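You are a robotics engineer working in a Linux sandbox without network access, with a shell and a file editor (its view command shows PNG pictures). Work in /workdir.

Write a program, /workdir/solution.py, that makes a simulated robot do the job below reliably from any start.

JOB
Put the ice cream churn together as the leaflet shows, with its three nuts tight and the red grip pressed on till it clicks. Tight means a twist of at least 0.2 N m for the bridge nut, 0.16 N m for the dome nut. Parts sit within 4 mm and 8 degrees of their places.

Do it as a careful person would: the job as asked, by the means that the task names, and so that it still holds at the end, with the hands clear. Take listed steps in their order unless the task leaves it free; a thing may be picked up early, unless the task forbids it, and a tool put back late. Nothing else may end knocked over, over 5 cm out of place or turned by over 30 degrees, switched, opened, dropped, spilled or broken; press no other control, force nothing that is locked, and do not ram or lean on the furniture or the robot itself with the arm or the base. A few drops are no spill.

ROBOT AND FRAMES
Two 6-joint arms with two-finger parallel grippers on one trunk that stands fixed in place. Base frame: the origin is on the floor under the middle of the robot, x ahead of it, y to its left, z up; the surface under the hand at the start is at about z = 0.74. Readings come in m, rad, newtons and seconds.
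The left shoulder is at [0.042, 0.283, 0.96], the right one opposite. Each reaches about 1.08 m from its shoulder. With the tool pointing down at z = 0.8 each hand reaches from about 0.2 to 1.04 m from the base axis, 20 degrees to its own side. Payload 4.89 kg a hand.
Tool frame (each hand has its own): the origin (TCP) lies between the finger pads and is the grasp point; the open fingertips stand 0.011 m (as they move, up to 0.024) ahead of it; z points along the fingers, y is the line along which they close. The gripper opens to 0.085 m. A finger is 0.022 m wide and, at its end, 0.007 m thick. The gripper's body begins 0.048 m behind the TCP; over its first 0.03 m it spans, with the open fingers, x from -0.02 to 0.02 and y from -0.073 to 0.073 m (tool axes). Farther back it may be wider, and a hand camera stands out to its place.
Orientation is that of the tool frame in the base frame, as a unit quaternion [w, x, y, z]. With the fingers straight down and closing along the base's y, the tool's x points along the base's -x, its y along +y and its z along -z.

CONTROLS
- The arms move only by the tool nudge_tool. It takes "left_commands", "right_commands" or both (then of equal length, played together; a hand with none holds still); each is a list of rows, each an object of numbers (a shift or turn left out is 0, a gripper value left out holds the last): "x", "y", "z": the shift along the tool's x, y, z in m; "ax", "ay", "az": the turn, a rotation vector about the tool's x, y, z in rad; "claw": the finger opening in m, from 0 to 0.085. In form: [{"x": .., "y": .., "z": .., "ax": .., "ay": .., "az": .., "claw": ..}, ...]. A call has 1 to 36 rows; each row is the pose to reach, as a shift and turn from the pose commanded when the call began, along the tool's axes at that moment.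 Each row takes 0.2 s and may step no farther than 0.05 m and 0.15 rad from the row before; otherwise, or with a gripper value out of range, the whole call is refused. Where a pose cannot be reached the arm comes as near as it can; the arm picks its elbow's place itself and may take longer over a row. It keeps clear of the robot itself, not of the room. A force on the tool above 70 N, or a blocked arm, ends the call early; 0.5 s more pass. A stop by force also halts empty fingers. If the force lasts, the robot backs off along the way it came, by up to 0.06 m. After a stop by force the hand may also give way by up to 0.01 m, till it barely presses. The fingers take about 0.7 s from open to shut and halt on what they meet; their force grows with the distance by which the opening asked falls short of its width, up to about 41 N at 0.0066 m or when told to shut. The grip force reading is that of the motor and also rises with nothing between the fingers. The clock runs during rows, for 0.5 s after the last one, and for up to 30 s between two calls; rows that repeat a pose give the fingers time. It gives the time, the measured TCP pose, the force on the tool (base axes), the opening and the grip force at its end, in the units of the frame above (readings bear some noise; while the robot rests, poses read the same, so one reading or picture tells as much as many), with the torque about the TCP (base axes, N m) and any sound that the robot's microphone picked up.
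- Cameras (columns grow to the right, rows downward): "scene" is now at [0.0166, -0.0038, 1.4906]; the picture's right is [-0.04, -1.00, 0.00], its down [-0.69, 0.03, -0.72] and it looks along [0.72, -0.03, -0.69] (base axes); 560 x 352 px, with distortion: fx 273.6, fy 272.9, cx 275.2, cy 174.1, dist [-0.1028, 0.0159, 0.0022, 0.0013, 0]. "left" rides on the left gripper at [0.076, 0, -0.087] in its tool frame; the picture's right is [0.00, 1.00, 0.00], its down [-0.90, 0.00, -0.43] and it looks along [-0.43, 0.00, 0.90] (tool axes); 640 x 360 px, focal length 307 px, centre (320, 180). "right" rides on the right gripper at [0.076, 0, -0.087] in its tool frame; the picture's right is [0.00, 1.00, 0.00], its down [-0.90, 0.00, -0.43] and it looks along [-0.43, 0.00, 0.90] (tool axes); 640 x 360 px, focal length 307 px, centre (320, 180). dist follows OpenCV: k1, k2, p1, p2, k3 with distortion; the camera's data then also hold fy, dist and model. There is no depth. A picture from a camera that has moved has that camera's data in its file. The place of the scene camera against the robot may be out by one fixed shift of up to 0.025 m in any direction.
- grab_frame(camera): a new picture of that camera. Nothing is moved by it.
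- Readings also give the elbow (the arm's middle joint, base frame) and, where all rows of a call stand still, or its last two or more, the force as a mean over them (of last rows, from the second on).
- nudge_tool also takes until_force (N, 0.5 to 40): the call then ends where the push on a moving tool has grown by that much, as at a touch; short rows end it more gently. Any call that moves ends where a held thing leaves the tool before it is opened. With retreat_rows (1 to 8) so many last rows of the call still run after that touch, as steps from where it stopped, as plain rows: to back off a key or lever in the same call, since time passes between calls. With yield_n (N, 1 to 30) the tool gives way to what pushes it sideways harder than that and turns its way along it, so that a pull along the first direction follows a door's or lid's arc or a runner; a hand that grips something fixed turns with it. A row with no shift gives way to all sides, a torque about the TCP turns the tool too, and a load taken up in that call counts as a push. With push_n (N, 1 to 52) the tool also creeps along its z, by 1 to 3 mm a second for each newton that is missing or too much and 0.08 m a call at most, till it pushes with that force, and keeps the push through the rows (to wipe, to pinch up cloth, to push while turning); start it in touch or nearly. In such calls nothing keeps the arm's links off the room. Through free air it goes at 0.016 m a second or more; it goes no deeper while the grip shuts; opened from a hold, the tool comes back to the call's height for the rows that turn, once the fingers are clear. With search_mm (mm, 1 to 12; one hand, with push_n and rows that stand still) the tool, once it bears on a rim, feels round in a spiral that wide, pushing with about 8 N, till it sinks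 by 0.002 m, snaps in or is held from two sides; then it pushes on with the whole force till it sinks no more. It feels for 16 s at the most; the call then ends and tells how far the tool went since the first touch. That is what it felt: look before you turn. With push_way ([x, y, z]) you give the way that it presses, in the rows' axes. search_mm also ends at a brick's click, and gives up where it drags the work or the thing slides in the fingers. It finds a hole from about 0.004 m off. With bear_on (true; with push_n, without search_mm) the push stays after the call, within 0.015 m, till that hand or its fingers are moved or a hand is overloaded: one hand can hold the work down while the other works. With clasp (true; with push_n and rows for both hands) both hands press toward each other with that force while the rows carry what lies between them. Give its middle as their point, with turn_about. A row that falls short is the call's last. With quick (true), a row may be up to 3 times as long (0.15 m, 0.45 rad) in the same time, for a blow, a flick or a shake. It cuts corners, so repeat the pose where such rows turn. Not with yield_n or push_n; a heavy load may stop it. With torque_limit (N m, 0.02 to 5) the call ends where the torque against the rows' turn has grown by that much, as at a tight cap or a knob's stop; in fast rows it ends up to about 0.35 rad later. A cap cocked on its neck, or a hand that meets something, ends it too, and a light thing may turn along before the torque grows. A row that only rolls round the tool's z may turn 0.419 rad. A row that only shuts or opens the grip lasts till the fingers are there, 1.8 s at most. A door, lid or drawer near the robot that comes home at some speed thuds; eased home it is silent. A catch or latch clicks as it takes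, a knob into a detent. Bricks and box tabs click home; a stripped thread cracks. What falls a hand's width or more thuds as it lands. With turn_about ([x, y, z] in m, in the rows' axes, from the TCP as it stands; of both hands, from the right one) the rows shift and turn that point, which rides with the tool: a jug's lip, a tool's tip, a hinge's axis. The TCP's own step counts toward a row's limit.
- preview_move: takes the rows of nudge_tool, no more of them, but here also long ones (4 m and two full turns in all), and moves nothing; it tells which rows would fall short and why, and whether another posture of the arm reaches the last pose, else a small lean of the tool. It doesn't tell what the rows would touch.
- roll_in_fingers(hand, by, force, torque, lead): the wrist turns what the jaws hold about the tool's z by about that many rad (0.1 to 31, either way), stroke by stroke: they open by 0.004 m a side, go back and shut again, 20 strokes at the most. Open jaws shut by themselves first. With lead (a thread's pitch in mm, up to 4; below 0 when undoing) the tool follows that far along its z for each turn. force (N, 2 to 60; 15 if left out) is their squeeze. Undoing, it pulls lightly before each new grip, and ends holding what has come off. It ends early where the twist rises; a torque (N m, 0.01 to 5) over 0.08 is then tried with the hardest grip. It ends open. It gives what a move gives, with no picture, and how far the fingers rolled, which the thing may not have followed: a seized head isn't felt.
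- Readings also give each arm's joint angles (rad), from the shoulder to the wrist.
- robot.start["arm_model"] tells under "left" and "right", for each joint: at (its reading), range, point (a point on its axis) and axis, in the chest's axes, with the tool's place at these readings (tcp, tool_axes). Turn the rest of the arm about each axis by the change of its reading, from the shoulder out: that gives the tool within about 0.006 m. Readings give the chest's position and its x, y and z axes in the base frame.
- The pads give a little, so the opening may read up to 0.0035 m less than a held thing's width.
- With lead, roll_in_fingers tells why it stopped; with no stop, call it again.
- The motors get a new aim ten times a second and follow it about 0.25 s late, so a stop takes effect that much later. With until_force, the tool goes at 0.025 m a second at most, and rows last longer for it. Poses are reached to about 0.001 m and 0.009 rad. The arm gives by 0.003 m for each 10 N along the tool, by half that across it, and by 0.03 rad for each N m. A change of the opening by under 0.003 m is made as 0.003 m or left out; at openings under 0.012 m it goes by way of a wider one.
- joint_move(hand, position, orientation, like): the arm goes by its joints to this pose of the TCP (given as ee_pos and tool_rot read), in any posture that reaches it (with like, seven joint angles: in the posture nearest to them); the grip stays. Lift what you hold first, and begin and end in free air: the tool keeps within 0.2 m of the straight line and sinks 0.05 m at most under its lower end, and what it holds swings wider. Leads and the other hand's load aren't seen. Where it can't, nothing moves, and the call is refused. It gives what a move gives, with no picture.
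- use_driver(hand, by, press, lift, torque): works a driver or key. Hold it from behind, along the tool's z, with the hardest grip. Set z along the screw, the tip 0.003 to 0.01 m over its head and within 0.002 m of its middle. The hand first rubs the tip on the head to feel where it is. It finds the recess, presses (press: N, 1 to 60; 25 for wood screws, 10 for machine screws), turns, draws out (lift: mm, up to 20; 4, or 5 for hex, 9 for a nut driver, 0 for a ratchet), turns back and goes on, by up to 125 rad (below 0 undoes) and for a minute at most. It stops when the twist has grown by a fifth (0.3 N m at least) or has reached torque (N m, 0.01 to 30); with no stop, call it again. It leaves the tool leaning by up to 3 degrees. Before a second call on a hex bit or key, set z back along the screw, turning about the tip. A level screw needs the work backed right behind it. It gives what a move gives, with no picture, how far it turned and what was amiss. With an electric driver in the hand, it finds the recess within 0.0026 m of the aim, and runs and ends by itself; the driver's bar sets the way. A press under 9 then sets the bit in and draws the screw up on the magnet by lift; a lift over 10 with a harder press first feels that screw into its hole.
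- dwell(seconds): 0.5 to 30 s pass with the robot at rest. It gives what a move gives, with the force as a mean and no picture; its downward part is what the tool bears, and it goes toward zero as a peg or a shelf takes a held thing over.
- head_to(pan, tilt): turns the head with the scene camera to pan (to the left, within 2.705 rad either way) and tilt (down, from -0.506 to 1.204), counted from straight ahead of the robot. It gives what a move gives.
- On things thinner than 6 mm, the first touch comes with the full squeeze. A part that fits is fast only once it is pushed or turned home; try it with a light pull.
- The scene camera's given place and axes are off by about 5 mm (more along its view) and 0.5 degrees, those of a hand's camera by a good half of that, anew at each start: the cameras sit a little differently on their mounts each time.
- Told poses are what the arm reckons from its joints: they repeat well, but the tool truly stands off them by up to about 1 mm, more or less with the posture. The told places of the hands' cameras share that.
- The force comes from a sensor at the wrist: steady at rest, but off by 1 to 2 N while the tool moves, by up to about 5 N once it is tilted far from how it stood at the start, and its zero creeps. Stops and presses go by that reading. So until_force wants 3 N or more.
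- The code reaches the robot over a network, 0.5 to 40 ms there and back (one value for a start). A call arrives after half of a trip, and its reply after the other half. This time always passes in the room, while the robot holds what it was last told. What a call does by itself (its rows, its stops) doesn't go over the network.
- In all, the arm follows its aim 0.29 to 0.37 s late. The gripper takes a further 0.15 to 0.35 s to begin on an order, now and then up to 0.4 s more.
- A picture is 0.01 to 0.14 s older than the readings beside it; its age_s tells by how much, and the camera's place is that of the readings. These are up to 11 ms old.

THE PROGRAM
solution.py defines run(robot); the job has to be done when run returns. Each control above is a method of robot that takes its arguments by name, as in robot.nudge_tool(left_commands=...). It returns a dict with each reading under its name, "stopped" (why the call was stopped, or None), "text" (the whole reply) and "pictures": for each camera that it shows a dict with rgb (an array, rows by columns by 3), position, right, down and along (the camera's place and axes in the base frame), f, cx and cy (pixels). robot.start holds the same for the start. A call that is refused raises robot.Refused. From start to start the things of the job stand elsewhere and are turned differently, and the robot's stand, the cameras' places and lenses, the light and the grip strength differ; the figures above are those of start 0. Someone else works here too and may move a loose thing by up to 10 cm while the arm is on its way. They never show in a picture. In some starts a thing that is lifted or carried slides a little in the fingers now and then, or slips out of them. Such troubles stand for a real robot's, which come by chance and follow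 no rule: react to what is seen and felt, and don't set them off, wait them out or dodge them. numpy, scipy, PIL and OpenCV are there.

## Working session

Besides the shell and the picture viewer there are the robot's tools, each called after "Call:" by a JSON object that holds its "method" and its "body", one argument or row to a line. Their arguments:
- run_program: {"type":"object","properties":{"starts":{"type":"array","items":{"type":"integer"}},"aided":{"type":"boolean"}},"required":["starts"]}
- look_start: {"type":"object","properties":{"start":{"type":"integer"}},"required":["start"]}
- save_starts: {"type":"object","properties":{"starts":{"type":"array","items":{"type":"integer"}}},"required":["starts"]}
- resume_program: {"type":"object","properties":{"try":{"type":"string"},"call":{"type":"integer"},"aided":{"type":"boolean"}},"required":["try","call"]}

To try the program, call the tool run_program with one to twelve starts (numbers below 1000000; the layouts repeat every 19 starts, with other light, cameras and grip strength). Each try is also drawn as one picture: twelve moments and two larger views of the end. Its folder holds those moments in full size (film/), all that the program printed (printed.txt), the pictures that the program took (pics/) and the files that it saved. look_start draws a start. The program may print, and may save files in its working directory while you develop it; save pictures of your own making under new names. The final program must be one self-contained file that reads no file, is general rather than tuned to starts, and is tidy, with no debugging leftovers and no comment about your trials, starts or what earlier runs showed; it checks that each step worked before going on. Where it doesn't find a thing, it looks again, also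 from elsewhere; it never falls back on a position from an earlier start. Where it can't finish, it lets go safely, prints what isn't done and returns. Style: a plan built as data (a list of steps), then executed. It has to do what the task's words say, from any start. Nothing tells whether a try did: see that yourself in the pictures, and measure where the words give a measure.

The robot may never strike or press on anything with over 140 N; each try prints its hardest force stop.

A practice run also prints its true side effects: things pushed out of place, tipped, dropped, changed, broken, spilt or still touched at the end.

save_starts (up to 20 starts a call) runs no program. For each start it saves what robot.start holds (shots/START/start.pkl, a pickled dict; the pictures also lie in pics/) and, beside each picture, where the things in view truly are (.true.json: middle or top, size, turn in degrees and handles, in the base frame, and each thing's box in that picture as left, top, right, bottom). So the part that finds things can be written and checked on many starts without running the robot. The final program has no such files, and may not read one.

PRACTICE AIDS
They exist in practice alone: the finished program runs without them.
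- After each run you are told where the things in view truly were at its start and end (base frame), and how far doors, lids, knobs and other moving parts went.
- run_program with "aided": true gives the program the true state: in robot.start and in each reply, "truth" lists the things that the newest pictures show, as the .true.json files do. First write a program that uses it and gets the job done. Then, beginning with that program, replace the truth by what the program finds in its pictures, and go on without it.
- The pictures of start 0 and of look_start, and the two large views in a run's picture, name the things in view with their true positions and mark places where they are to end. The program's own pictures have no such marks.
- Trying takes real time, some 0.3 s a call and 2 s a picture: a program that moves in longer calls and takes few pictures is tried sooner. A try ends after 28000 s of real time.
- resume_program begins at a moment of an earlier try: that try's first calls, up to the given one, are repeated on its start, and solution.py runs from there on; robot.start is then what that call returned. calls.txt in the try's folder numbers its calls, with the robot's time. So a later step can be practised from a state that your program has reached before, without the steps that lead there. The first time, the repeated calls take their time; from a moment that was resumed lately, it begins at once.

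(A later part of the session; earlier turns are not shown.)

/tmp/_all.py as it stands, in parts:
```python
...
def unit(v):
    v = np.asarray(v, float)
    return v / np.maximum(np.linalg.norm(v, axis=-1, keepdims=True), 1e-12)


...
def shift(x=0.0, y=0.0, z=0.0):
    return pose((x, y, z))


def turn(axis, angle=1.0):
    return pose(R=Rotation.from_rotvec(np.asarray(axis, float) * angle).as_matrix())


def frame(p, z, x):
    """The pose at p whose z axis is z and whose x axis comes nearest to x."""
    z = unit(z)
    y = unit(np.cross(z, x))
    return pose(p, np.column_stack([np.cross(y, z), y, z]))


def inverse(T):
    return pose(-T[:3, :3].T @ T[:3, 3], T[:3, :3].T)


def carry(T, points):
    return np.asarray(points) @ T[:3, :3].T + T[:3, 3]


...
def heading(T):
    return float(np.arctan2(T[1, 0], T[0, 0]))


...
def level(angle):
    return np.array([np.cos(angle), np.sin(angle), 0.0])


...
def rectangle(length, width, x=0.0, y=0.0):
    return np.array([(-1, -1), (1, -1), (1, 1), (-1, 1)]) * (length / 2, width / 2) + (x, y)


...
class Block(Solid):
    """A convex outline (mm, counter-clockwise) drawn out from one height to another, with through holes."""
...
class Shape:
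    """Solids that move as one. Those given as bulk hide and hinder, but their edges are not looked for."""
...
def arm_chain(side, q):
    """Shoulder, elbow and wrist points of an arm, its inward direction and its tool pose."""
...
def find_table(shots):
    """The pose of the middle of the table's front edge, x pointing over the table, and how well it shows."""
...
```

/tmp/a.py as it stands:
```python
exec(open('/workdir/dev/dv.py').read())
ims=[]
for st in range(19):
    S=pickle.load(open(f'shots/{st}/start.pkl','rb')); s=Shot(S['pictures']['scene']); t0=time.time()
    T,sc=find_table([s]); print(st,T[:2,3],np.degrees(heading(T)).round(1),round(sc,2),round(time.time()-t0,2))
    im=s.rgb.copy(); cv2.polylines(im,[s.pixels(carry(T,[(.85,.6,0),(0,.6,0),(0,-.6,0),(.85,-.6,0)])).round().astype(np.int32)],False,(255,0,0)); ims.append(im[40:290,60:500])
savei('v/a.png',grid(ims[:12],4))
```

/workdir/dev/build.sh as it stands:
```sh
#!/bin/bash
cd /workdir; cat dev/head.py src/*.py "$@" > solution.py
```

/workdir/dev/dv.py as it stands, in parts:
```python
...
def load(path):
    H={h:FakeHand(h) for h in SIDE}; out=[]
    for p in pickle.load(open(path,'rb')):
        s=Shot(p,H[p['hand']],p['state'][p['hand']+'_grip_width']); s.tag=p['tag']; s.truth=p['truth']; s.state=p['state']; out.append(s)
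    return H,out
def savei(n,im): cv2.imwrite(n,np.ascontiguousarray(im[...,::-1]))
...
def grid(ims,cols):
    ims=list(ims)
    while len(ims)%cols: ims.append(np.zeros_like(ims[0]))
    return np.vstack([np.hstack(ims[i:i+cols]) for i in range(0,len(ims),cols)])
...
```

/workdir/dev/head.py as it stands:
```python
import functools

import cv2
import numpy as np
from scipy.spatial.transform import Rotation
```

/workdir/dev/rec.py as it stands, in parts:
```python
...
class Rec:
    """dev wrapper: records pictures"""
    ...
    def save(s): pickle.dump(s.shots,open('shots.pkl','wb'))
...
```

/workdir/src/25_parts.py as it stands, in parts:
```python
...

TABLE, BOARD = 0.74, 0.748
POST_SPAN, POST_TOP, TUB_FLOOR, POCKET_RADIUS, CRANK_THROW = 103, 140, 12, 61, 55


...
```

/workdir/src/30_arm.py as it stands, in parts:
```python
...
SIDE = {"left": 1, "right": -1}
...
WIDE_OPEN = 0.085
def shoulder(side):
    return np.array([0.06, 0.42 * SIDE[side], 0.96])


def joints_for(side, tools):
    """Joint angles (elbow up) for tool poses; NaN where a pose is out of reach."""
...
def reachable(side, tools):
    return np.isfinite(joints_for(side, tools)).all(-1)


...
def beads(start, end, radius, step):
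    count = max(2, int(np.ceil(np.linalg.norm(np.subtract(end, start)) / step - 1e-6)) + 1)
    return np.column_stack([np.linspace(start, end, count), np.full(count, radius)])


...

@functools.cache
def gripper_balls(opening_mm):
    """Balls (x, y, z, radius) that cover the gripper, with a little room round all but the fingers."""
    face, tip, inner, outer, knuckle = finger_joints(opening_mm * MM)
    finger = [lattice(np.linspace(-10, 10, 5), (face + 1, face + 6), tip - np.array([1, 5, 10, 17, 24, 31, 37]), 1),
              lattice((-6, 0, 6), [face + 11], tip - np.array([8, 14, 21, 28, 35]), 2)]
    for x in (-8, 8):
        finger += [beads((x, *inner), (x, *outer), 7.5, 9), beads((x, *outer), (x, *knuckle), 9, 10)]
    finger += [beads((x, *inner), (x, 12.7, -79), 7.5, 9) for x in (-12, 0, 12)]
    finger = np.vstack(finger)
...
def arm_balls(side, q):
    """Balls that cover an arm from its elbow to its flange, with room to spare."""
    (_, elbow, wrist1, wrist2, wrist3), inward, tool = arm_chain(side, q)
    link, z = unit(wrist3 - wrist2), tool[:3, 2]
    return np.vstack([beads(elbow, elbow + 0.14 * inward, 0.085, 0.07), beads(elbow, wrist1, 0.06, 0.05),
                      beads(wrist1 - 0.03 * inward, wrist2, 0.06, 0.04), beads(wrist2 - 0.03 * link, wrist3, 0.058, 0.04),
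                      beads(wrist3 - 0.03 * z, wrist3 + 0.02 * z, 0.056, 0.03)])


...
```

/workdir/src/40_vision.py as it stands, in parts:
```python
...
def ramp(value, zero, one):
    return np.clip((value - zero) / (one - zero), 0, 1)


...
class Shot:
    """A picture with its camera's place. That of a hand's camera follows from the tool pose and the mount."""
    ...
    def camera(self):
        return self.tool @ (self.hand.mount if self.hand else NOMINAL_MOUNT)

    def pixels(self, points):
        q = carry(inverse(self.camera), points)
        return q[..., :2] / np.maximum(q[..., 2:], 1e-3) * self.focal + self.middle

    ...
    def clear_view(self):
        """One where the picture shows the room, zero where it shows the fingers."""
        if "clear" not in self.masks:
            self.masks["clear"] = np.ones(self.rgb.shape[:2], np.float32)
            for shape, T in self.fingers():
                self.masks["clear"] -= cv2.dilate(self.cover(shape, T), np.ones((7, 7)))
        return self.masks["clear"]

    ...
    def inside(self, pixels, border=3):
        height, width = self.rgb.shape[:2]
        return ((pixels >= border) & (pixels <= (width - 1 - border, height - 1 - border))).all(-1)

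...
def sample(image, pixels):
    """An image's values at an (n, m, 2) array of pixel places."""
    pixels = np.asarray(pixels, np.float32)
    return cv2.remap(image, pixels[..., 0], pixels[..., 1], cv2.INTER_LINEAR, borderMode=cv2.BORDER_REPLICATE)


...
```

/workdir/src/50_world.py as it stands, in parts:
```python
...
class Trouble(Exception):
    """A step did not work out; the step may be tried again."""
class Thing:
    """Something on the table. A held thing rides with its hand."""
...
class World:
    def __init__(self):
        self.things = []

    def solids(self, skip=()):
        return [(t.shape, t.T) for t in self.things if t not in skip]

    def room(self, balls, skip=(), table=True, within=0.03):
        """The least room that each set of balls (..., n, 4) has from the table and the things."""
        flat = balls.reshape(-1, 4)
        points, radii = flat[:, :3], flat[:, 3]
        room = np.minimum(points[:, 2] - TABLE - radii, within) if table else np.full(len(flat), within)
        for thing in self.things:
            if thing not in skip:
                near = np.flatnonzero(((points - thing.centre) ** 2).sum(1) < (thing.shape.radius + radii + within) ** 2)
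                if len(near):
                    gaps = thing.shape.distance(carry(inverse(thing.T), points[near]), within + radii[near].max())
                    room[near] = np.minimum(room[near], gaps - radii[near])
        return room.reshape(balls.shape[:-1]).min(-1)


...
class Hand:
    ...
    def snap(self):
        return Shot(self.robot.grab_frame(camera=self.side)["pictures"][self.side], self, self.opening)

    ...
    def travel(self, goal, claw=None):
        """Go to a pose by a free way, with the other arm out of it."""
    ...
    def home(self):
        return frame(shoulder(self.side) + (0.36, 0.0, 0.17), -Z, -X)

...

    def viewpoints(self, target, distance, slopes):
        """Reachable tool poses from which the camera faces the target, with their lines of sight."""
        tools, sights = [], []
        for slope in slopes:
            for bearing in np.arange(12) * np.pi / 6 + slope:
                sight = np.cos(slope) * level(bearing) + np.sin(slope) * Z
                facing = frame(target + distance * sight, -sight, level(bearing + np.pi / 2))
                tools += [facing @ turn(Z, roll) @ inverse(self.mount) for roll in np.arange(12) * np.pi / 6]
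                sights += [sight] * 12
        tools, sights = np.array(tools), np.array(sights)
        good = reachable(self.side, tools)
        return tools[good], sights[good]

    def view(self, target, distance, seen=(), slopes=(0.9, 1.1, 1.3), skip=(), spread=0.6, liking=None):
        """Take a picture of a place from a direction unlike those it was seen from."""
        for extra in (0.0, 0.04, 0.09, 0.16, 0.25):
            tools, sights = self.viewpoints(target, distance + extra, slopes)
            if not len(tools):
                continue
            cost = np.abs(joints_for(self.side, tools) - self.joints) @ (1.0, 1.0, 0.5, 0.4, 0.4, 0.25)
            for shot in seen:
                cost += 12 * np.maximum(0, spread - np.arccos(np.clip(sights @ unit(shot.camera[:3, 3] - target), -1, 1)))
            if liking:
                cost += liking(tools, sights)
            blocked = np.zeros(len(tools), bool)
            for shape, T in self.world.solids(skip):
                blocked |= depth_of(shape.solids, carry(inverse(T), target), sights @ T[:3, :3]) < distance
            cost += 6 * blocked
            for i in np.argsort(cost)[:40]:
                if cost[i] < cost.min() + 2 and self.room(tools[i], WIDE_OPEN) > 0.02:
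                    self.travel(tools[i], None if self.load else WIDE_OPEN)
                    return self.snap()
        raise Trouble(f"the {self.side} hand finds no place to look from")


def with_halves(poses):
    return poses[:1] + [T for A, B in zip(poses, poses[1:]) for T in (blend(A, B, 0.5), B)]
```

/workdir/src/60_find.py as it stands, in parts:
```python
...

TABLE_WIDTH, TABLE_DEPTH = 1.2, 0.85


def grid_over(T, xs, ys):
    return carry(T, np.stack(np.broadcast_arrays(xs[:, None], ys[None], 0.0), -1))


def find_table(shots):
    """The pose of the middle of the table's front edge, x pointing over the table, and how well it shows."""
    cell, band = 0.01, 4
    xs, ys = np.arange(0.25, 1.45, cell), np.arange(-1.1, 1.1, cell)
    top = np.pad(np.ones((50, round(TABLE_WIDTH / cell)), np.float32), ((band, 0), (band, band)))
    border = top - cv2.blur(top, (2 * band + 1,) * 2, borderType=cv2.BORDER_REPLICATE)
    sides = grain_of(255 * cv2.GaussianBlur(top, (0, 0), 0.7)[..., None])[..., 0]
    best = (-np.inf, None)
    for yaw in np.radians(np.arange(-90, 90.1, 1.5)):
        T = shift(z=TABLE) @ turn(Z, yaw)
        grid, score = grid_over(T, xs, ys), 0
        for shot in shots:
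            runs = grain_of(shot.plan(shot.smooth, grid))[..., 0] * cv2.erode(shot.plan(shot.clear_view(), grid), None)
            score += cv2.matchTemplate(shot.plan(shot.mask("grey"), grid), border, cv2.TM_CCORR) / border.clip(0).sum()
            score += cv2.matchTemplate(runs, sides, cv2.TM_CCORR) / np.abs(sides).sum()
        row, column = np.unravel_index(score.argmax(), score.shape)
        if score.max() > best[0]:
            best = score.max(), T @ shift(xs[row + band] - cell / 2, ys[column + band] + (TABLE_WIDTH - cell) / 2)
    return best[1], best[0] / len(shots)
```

View /workdir/v/a.png

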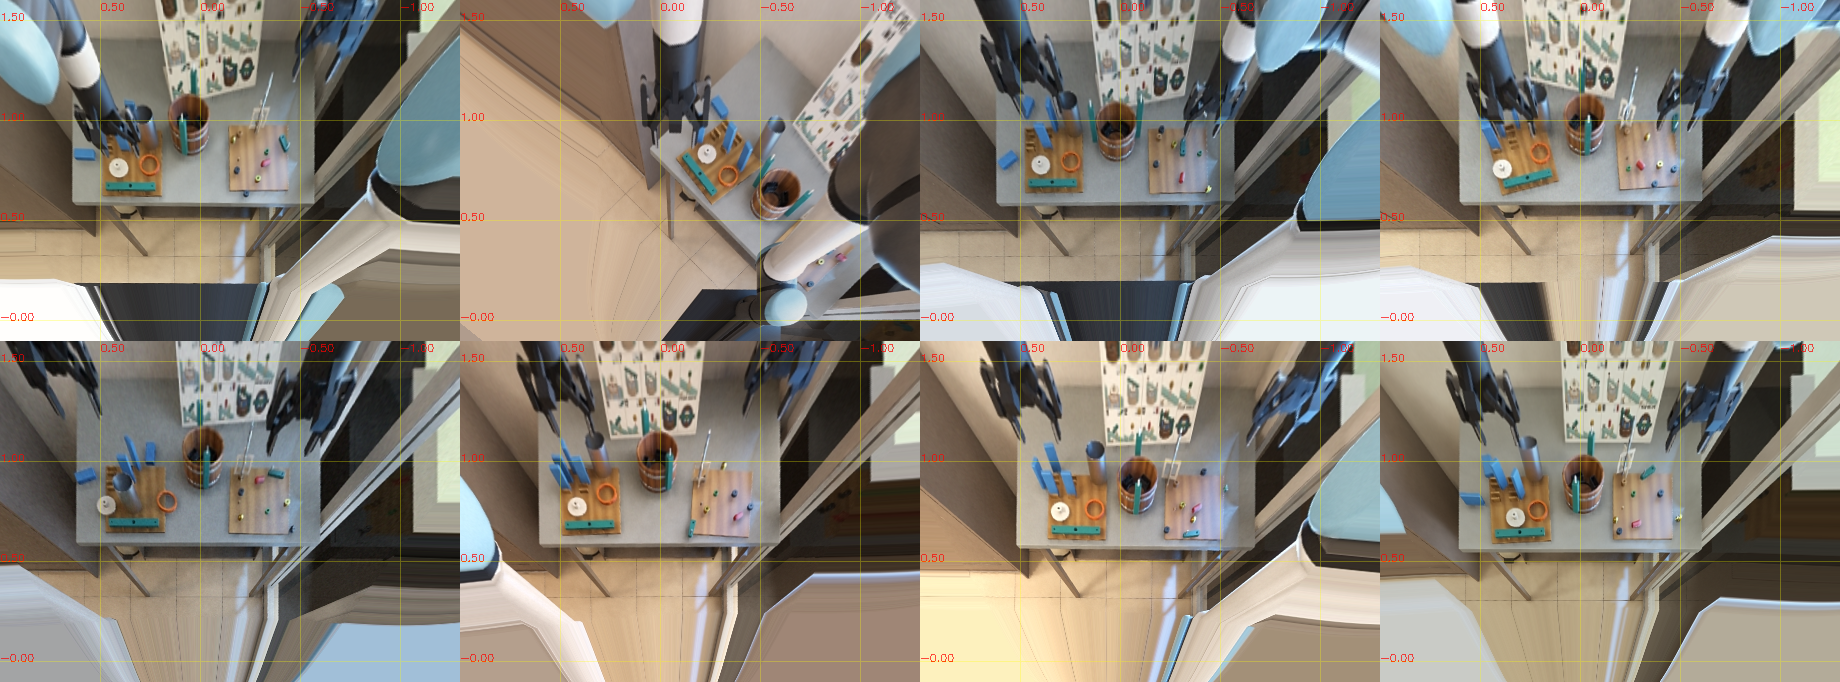

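```bash
cd /workdir && sed -i 's/sides = grain_of(255 \* cv2.GaussianBlur(top, (0, 0), 0.7)\[..., None\])\[..., 0\]/sides = grain_of(np.dstack([255 * top] * 3))[..., 0]/' src/60_find.py && sed -i "1a import os\nfor _f in ('/workdir/v/a.png',):\n    if os.path.exists(_f): os.remove(_f)" dev/dv.py && time python3 /tmp/a.py
```

```text
0 [0.575 0.035] 0.0 1.39 1.08
1 [0.575 0.005] 0.0 1.5 1.14
2 [ 0.422 -0.351] -46.5 0.88 1.15
3 [0.575 0.035] 0.0 1.19 1.16
4 [0.575 0.025] 0.0 1.31 1.11
5 [ 0.575 -0.065] 0.0 1.28 1.12
6 [ 0.575 -0.005] 0.0 1.17 1.14
7 [0.575 0.005] 0.0 1.26 1.11
8 [0.585 0.005] 0.0 1.45 1.16
9 [0.575 0.015] 0.0 1.13 1.16
10 [0.565 0.005] 0.0 1.38 1.12
11 [0.585 0.005] 0.0 1.49 1.16
12 [0.545 0.009] 1.5 1.31 1.15
13 [0.555 0.015] 0.0 1.12 1.15
14 [ 0.563 -0.07 ] -1.5 1.46 1.11
15 [ 0.535 -0.035] 0.0 1.52 1.08
16 [ 0.555 -0.055] 0.0 1.3 1.06
17 [0.545 0.005] 0.0 1.32 1.07
18 [ 0.575 -0.005] 0.0 1.4 1.09
real	0m22.116s
user	0m22.201s
sys	0m0.104s
```

```bash
cd /workdir && grep -n -i "block" -B1 -A1 runs/006_start15/calls.txt | cut -c1-300 | head; cat > /tmp/a.py <<'E'
exec(open('/workdir/dev/dv.py').read())
H,S=load('/workdir/runs/006_start15/shots.pkl')
for i in range(41,50):
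    s=S[i]; q=np.delete(s.state['right_joint angles'],2); pts,inw,tool=arm_chain('right',q); print(i,s.tag,np.array(pts[1:4]).round(3).tolist())
ims=[]
for st in (11,17):
    P=pickle.load(open(f'shots/{st}/start.pkl','rb')); s=Shot(P['pictures']['scene']); T,_=find_table([s])
    im=cv2.resize((255*(s.rgb/255.)**.7).astype(np.uint8),None,fx=3,fy=3,interpolation=cv2.INTER_CUBIC)
    for x in (0,.05,.1):
      for y,c in ((-.6,(255,0,0)),(-.65,(0,255,0))):
        if x!=.05: cv2.polylines(im,[((s.pixels(carry(T,[(x,y,-.74),(x,y,0),(x,y,.5)]))+.5)*3).round().astype(np.int32)],False,c)
    ims.append(im[:,800:])
savei('v/a.png',grid(ims,2))
E
python3 /tmp/a.py
```

```text
41 bush [[0.299, -0.447, 1.31], [0.609, -0.482, 1.072], [0.624, -0.349, 1.072]]
42 bush [[0.31, -0.477, 1.299], [0.616, -0.546, 1.065], [0.645, -0.415, 1.065]]
43 bush [[0.338, -0.465, 1.278], [0.666, -0.519, 1.07], [0.687, -0.387, 1.07]]
44 spacer [[0.34, -0.477, 1.275], [0.664, -0.543, 1.064], [0.691, -0.412, 1.064]]
45 spacer [[0.369, -0.488, 1.243], [0.707, -0.561, 1.059], [0.736, -0.43, 1.059]]
46 nut [[0.393, -0.433, 1.224], [0.746, -0.446, 1.054], [0.751, -0.312, 1.054]]
47 nut [[0.386, -0.423, 1.233], [0.739, -0.426, 1.062], [0.74, -0.292, 1.062]]
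48 nut [[0.367, -0.48, 1.248], [0.693, -0.544, 1.04], [0.718, -0.413, 1.04]]
49 nut [[0.344, -0.461, 1.274], [0.647, -0.504, 1.029], [0.666, -0.372, 1.029]]
```

View /workdir/v/a.png

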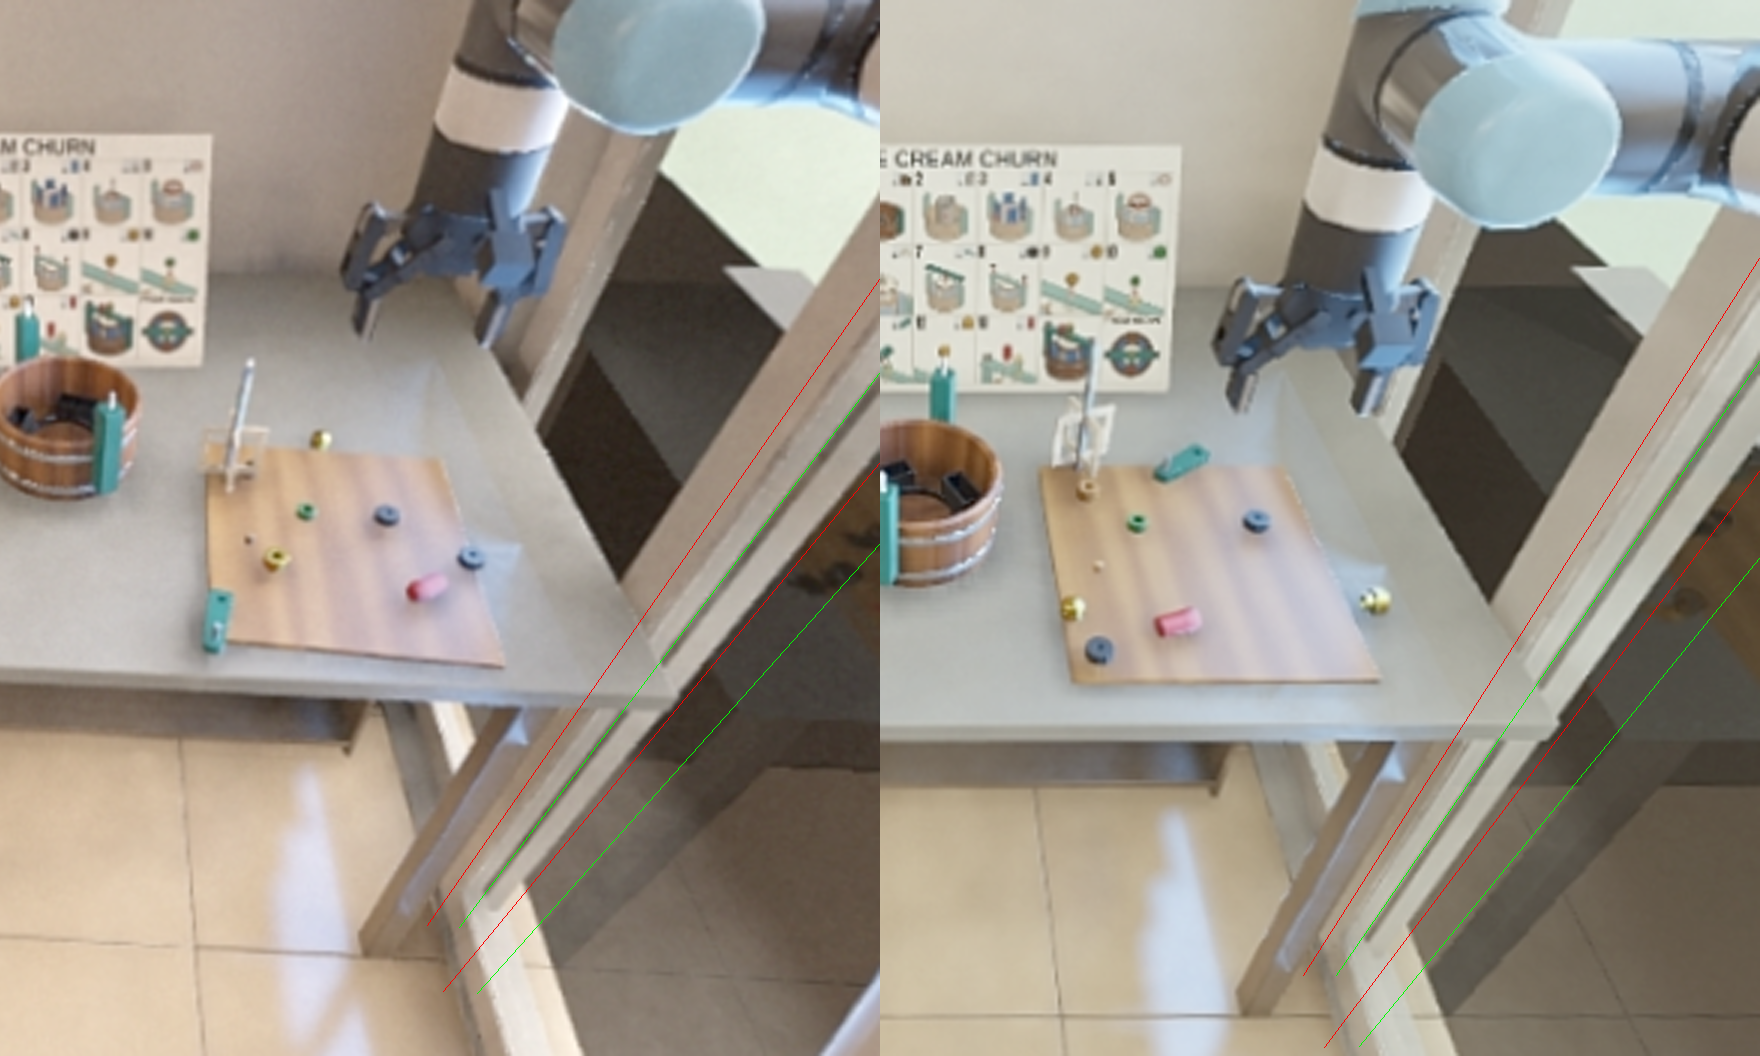

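```bash
cd /workdir && python3 - <<'E'
p='src/30_arm.py'; s=open(p).read()
s=s.replace("beads(wrist1 - 0.03 * inward, wrist2, 0.06, 0.04)","beads(wrist1, wrist2, 0.06, 0.045)").replace("beads(elbow, elbow + 0.14 * inward, 0.085, 0.07), beads(elbow, wrist1, 0.06, 0.05)","beads(elbow, elbow + 0.14 * inward, 0.07, 0.07), beads(elbow, wrist1, 0.052, 0.05)")
open(p,'w').write(s)
p='src/25_parts.py'; s=open(p).read()
s=s.replace("TABLE, BOARD = 0.74, 0.748\n","TABLE, BOARD = 0.74, 0.748\nTABLE_WIDTH, TABLE_DEPTH = 1.2, 0.85\n")
open(p,'w').write(s)
p='src/60_find.py'; s=open(p).read()
s=s.replace("TABLE_WIDTH, TABLE_DEPTH = 1.2, 0.85\n\n","")
open(p,'w').write(s)
p='src/50_world.py'; s=open(p).read()
s=s.replace('''        self.things = []
''','''        self.things = []
        self.table = np.eye(4)
''',1)
s=s.replace('''    def room(self, balls, skip=(), table=True, within=0.03):
        """The least room that each set of balls (..., n, 4) has from the table and the things."""''','''    def room(self, balls, skip=(), within=0.03):
        """The least room that each set of balls (..., n, 4) has from the table, what borders it, and the things."""''')
s=s.replace('''        room = np.minimum(points[:, 2] - TABLE - radii, within) if table else np.full(len(flat), within)
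''','''        ahead, left, up = carry(inverse(self.table), points).T
        walls = [up, TABLE_DEPTH - ahead, TABLE_WIDTH / 2 + 0.01 + left, np.maximum(TABLE_WIDTH / 2 + 0.1 - left, up - 0.25)]
        room = np.minimum(np.min(walls, 0) - radii, within)
''')
s=s.replace("return frame(shoulder(self.side) + (0.36, 0.0, 0.17), -Z, -X)","return frame((0.43, 0.3 * SIDE[self.side], 1.15), -Z, -X)")
a=s.index('    def viewpoints('); b=s.index('    def view(')
s=s[:a]+'''    def viewpoints(self, target, distance, slopes):
        """Reachable tool poses from which the camera faces the target, with their lines of sight."""
        cameras = np.concatenate([facings(slope) for slope in slopes])
        sights = -cameras[:, :3, 2]
        cameras[:, :3, 3] = target + distance * sights
        tools = cameras @ inverse(self.mount)
        good = reachable(self.side, tools)
        return tools[good], sights[good]

    def effort(self, tools):
        return np.abs(joints_for(self.side, tools) - self.joints) @ (1.0, 1.0, 0.5, 0.4, 0.4, 0.25)

'''+s[b:]
s=s.replace("cost = np.abs(joints_for(self.side, tools) - self.joints) @ (1.0, 1.0, 0.5, 0.4, 0.4, 0.25)","cost = self.effort(tools)")
s=s.replace('''def with_halves(poses):''','''@functools.cache
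def facings(slope):
    """Camera orientations that look down at the given slope, from all sides and at all rolls."""
    angles = np.arange(12) * np.pi / 6
    return np.array([frame(0, -np.cos(slope) * level(bearing) - np.sin(slope) * Z, level(bearing + np.pi / 2)) @ turn(Z, roll)
                     for bearing in angles + slope for roll in angles])


def with_halves(poses):''')
open(p,'w').write(s)
E
cat > src/70_survey.py <<'E'
# ----------------------------------------------------------------------------- looking the table over


class Survey:
    """Picks views so that every part of the table's working area is seen from several sides."""

    def __init__(self, world, hands, first_shots):
        self.cells = grid_over(world.table @ shift(z=0.02), np.arange(0.02, 0.6, 0.05), np.arange(-0.55, 0.56, 0.05)).reshape(-1, 3)
        targets = grid_over(world.table, np.arange(0.05, 0.5, 0.1), np.arange(-0.5, 0.51, 0.125)).reshape(-1, 3)
        self.options = []
        for hand, shot in zip(hands, first_shots):
            tools = np.concatenate([hand.viewpoints(p, d, (1.1, 1.35))[0] for p in targets for d in (0.36, 0.44)])
            cameras = tools @ hand.mount
            offsets = self.cells - cameras[:, None, :3, 3]
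            local = offsets @ cameras[:, :3, :3]
            pixels = local[..., :2] / np.maximum(local[..., 2:], 1e-3) * shot.focal + shot.middle
            shown = shot.inside(pixels, 15) * sample(shot.clear_view(), np.clip(pixels, -1, 2000))
            worth = shown * ramp(np.linalg.norm(offsets, axis=-1), 0.72, 0.45) * ramp(-unit(offsets)[..., 2], 0.5, 0.8)
            self.options.append((hand, tools, worth.astype(np.float32), np.ones(len(tools), bool)))
        self.need = np.ones(len(self.cells), np.float32)

    def look(self):
        while True:
            gains = [np.where(usable, worth @ self.need * (1 - 0.04 * hand.effort(tools)), -1.0)
                     for hand, tools, worth, usable in self.options]
            which = int(np.argmax([gain.max(initial=-1.0) for gain in gains]))
            hand, tools, worth, usable = self.options[which]
            if not usable.any():
                raise Trouble("no new place is left to look from")
            for i in np.argsort(-gains[which])[:60]:
                if usable[i] and hand.room(tools[i], WIDE_OPEN) > 0.02:
                    usable &= np.linalg.norm(tools[:, :3, 3] - tools[i, :3, 3], axis=1) > 0.11
                    hand.travel(tools[i], WIDE_OPEN)
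                    self.need *= 1 - 0.7 * worth[i]
                    return hand.snap()
                usable[i] = False


E
cat > dev/t2.py <<'E'
def run(robot):
    robot=Rec(robot); t0=time.time()
    W=World(); H={h:Hand(robot,h,W) for h in SIDE}; H['left'].other=H['right']; H['right'].other=H['left']
    P=robot.start['pictures']
    W.table,sc=find_table([Shot(P['scene'])]); print(W.table[:2,3],heading(W.table),sc)
    W.things.append(Thing('unseen',W.table,Shape([Block(rectangle(850,1200,425),0,195),Block(rectangle(350,900,650),0,290)])))
    try:
        S=Survey(W,list(H.values()),[Shot(P[h],H[h]) for h in SIDE]); print([len(o[1]) for o in S.options],time.time()-t0)
        robot.tag='survey'
        for k in range(9):
            s=S.look(); print(s.hand.side,s.camera[:3,3].round(2),s.camera[:3,2].round(2),S.need.mean().round(2),S.need.max().round(2),round(time.time()-t0))
    finally:
        robot.save(); pickle.dump({k:v for k,v in robot.start.items()},open('start.pkl','wb'))
E
dev/build.sh dev/rec.py dev/t2.py; time python3 dev/mock.py 0 2
```

```text
[0.575 0.035] 0.0 1.3880731
[10083, 9161] 2.0006792545318604
left [0.73 0.18 1.17] [ 0.21 -0.05 -0.98] 0.74 1.0 2
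right [ 0.83 -0.37  1.17] [ 0.21  0.07 -0.98] 0.54 1.0 2
left [0.86 0.34 1.17] [ 0.15  0.16 -0.98] 0.4 1.0 2
right [ 0.9  -0.12  1.17] [ 0.07 -0.21 -0.98] 0.29 1.0 2
left [0.73 0.31 1.17] [ 0.21 -0.05 -0.98] 0.22 1.0 2
right [ 0.73 -0.19  1.17] [ 0.21 -0.05 -0.98] 0.17 1.0 2
left [1.05 0.38 1.17] [-0.05 -0.21 -0.98] 0.13 1.0 2
right [0.53 0.26 1.17] [ 0.21  0.07 -0.98] 0.11 0.59 2
right [ 1.   -0.31  1.17] [ 0.05  0.21 -0.98] 0.08 0.59 2
start 0 calls 12 rows 145 pics 9
[ 0.42230258 -0.35058598] -0.8115781021773631 0.87733054
[2799, 19402] 2.353214740753174
right [ 0.53 -0.71  1.17] [-0.07  0.21 -0.98] 0.74 1.0 2
right [ 0.87 -0.33  1.17] [-0.21 -0.07 -0.98] 0.55 1.0 2
right [ 0.3  -0.89  1.17] [ 0.21  0.07 -0.98] 0.4 1.0 2
right [ 0.92 -0.5   1.17] [-0.16  0.15 -0.98] 0.3 1.0 3
right [ 0.64 -0.62  1.17] [-0.15 -0.16 -0.98] 0.23 1.0 3
right [ 0.96 -0.25  1.17] [-0.21 -0.07 -0.98] 0.17 1.0 3
right [ 0.48 -0.84  1.17] [-0.05 -0.21 -0.98] 0.13 1.0 3
right [ 0.45 -0.39  1.17] [ 0.16 -0.15 -0.98] 0.1 1.0 3
right [ 0.89 -0.66  1.17] [-0.16  0.15 -0.98] 0.07 0.45 3
start 2 calls 10 rows 153 pics 9
real	0m5.794s
user	0m6.133s
sys	0m0.832s
```

```bash
cd /workdir && python3 - <<'E'
p='src/50_world.py'; s=open(p).read()
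s=s.replace('''        return np.abs(joints_for(self.side, tools) - self.joints) @ (1.0, 1.0, 0.5, 0.4, 0.4, 0.25)
''','''        """How much joint travel, and how much reaching across the body, the poses take."""
        q = joints_for(self.side, tools)
        return np.abs(q - self.joints) @ (1.0, 1.0, 0.5, 0.4, 0.4, 0.25) + 25 * np.maximum(0, q[..., 0] - 0.6)
''')
open(p,'w').write(s)
E
sed -i 's/; print(s.hand.side,s.camera.*$//; s/; print(\[len(o\[1\]).*$//' dev/t2.py; dev/build.sh dev/rec.py dev/t2.py; python3 dev/mock.py 0 2 14
```

```text
[0.575 0.035] 0.0 1.3880731
start 0 calls 10 rows 109 pics 9
[ 0.42230258 -0.35058598] -0.8115781021773631 0.87733054
start 2 calls 10 rows 153 pics 9
[ 0.56336666 -0.06977113] -0.026179938779914945 1.4645963
start 14 calls 10 rows 144 pics 9
```

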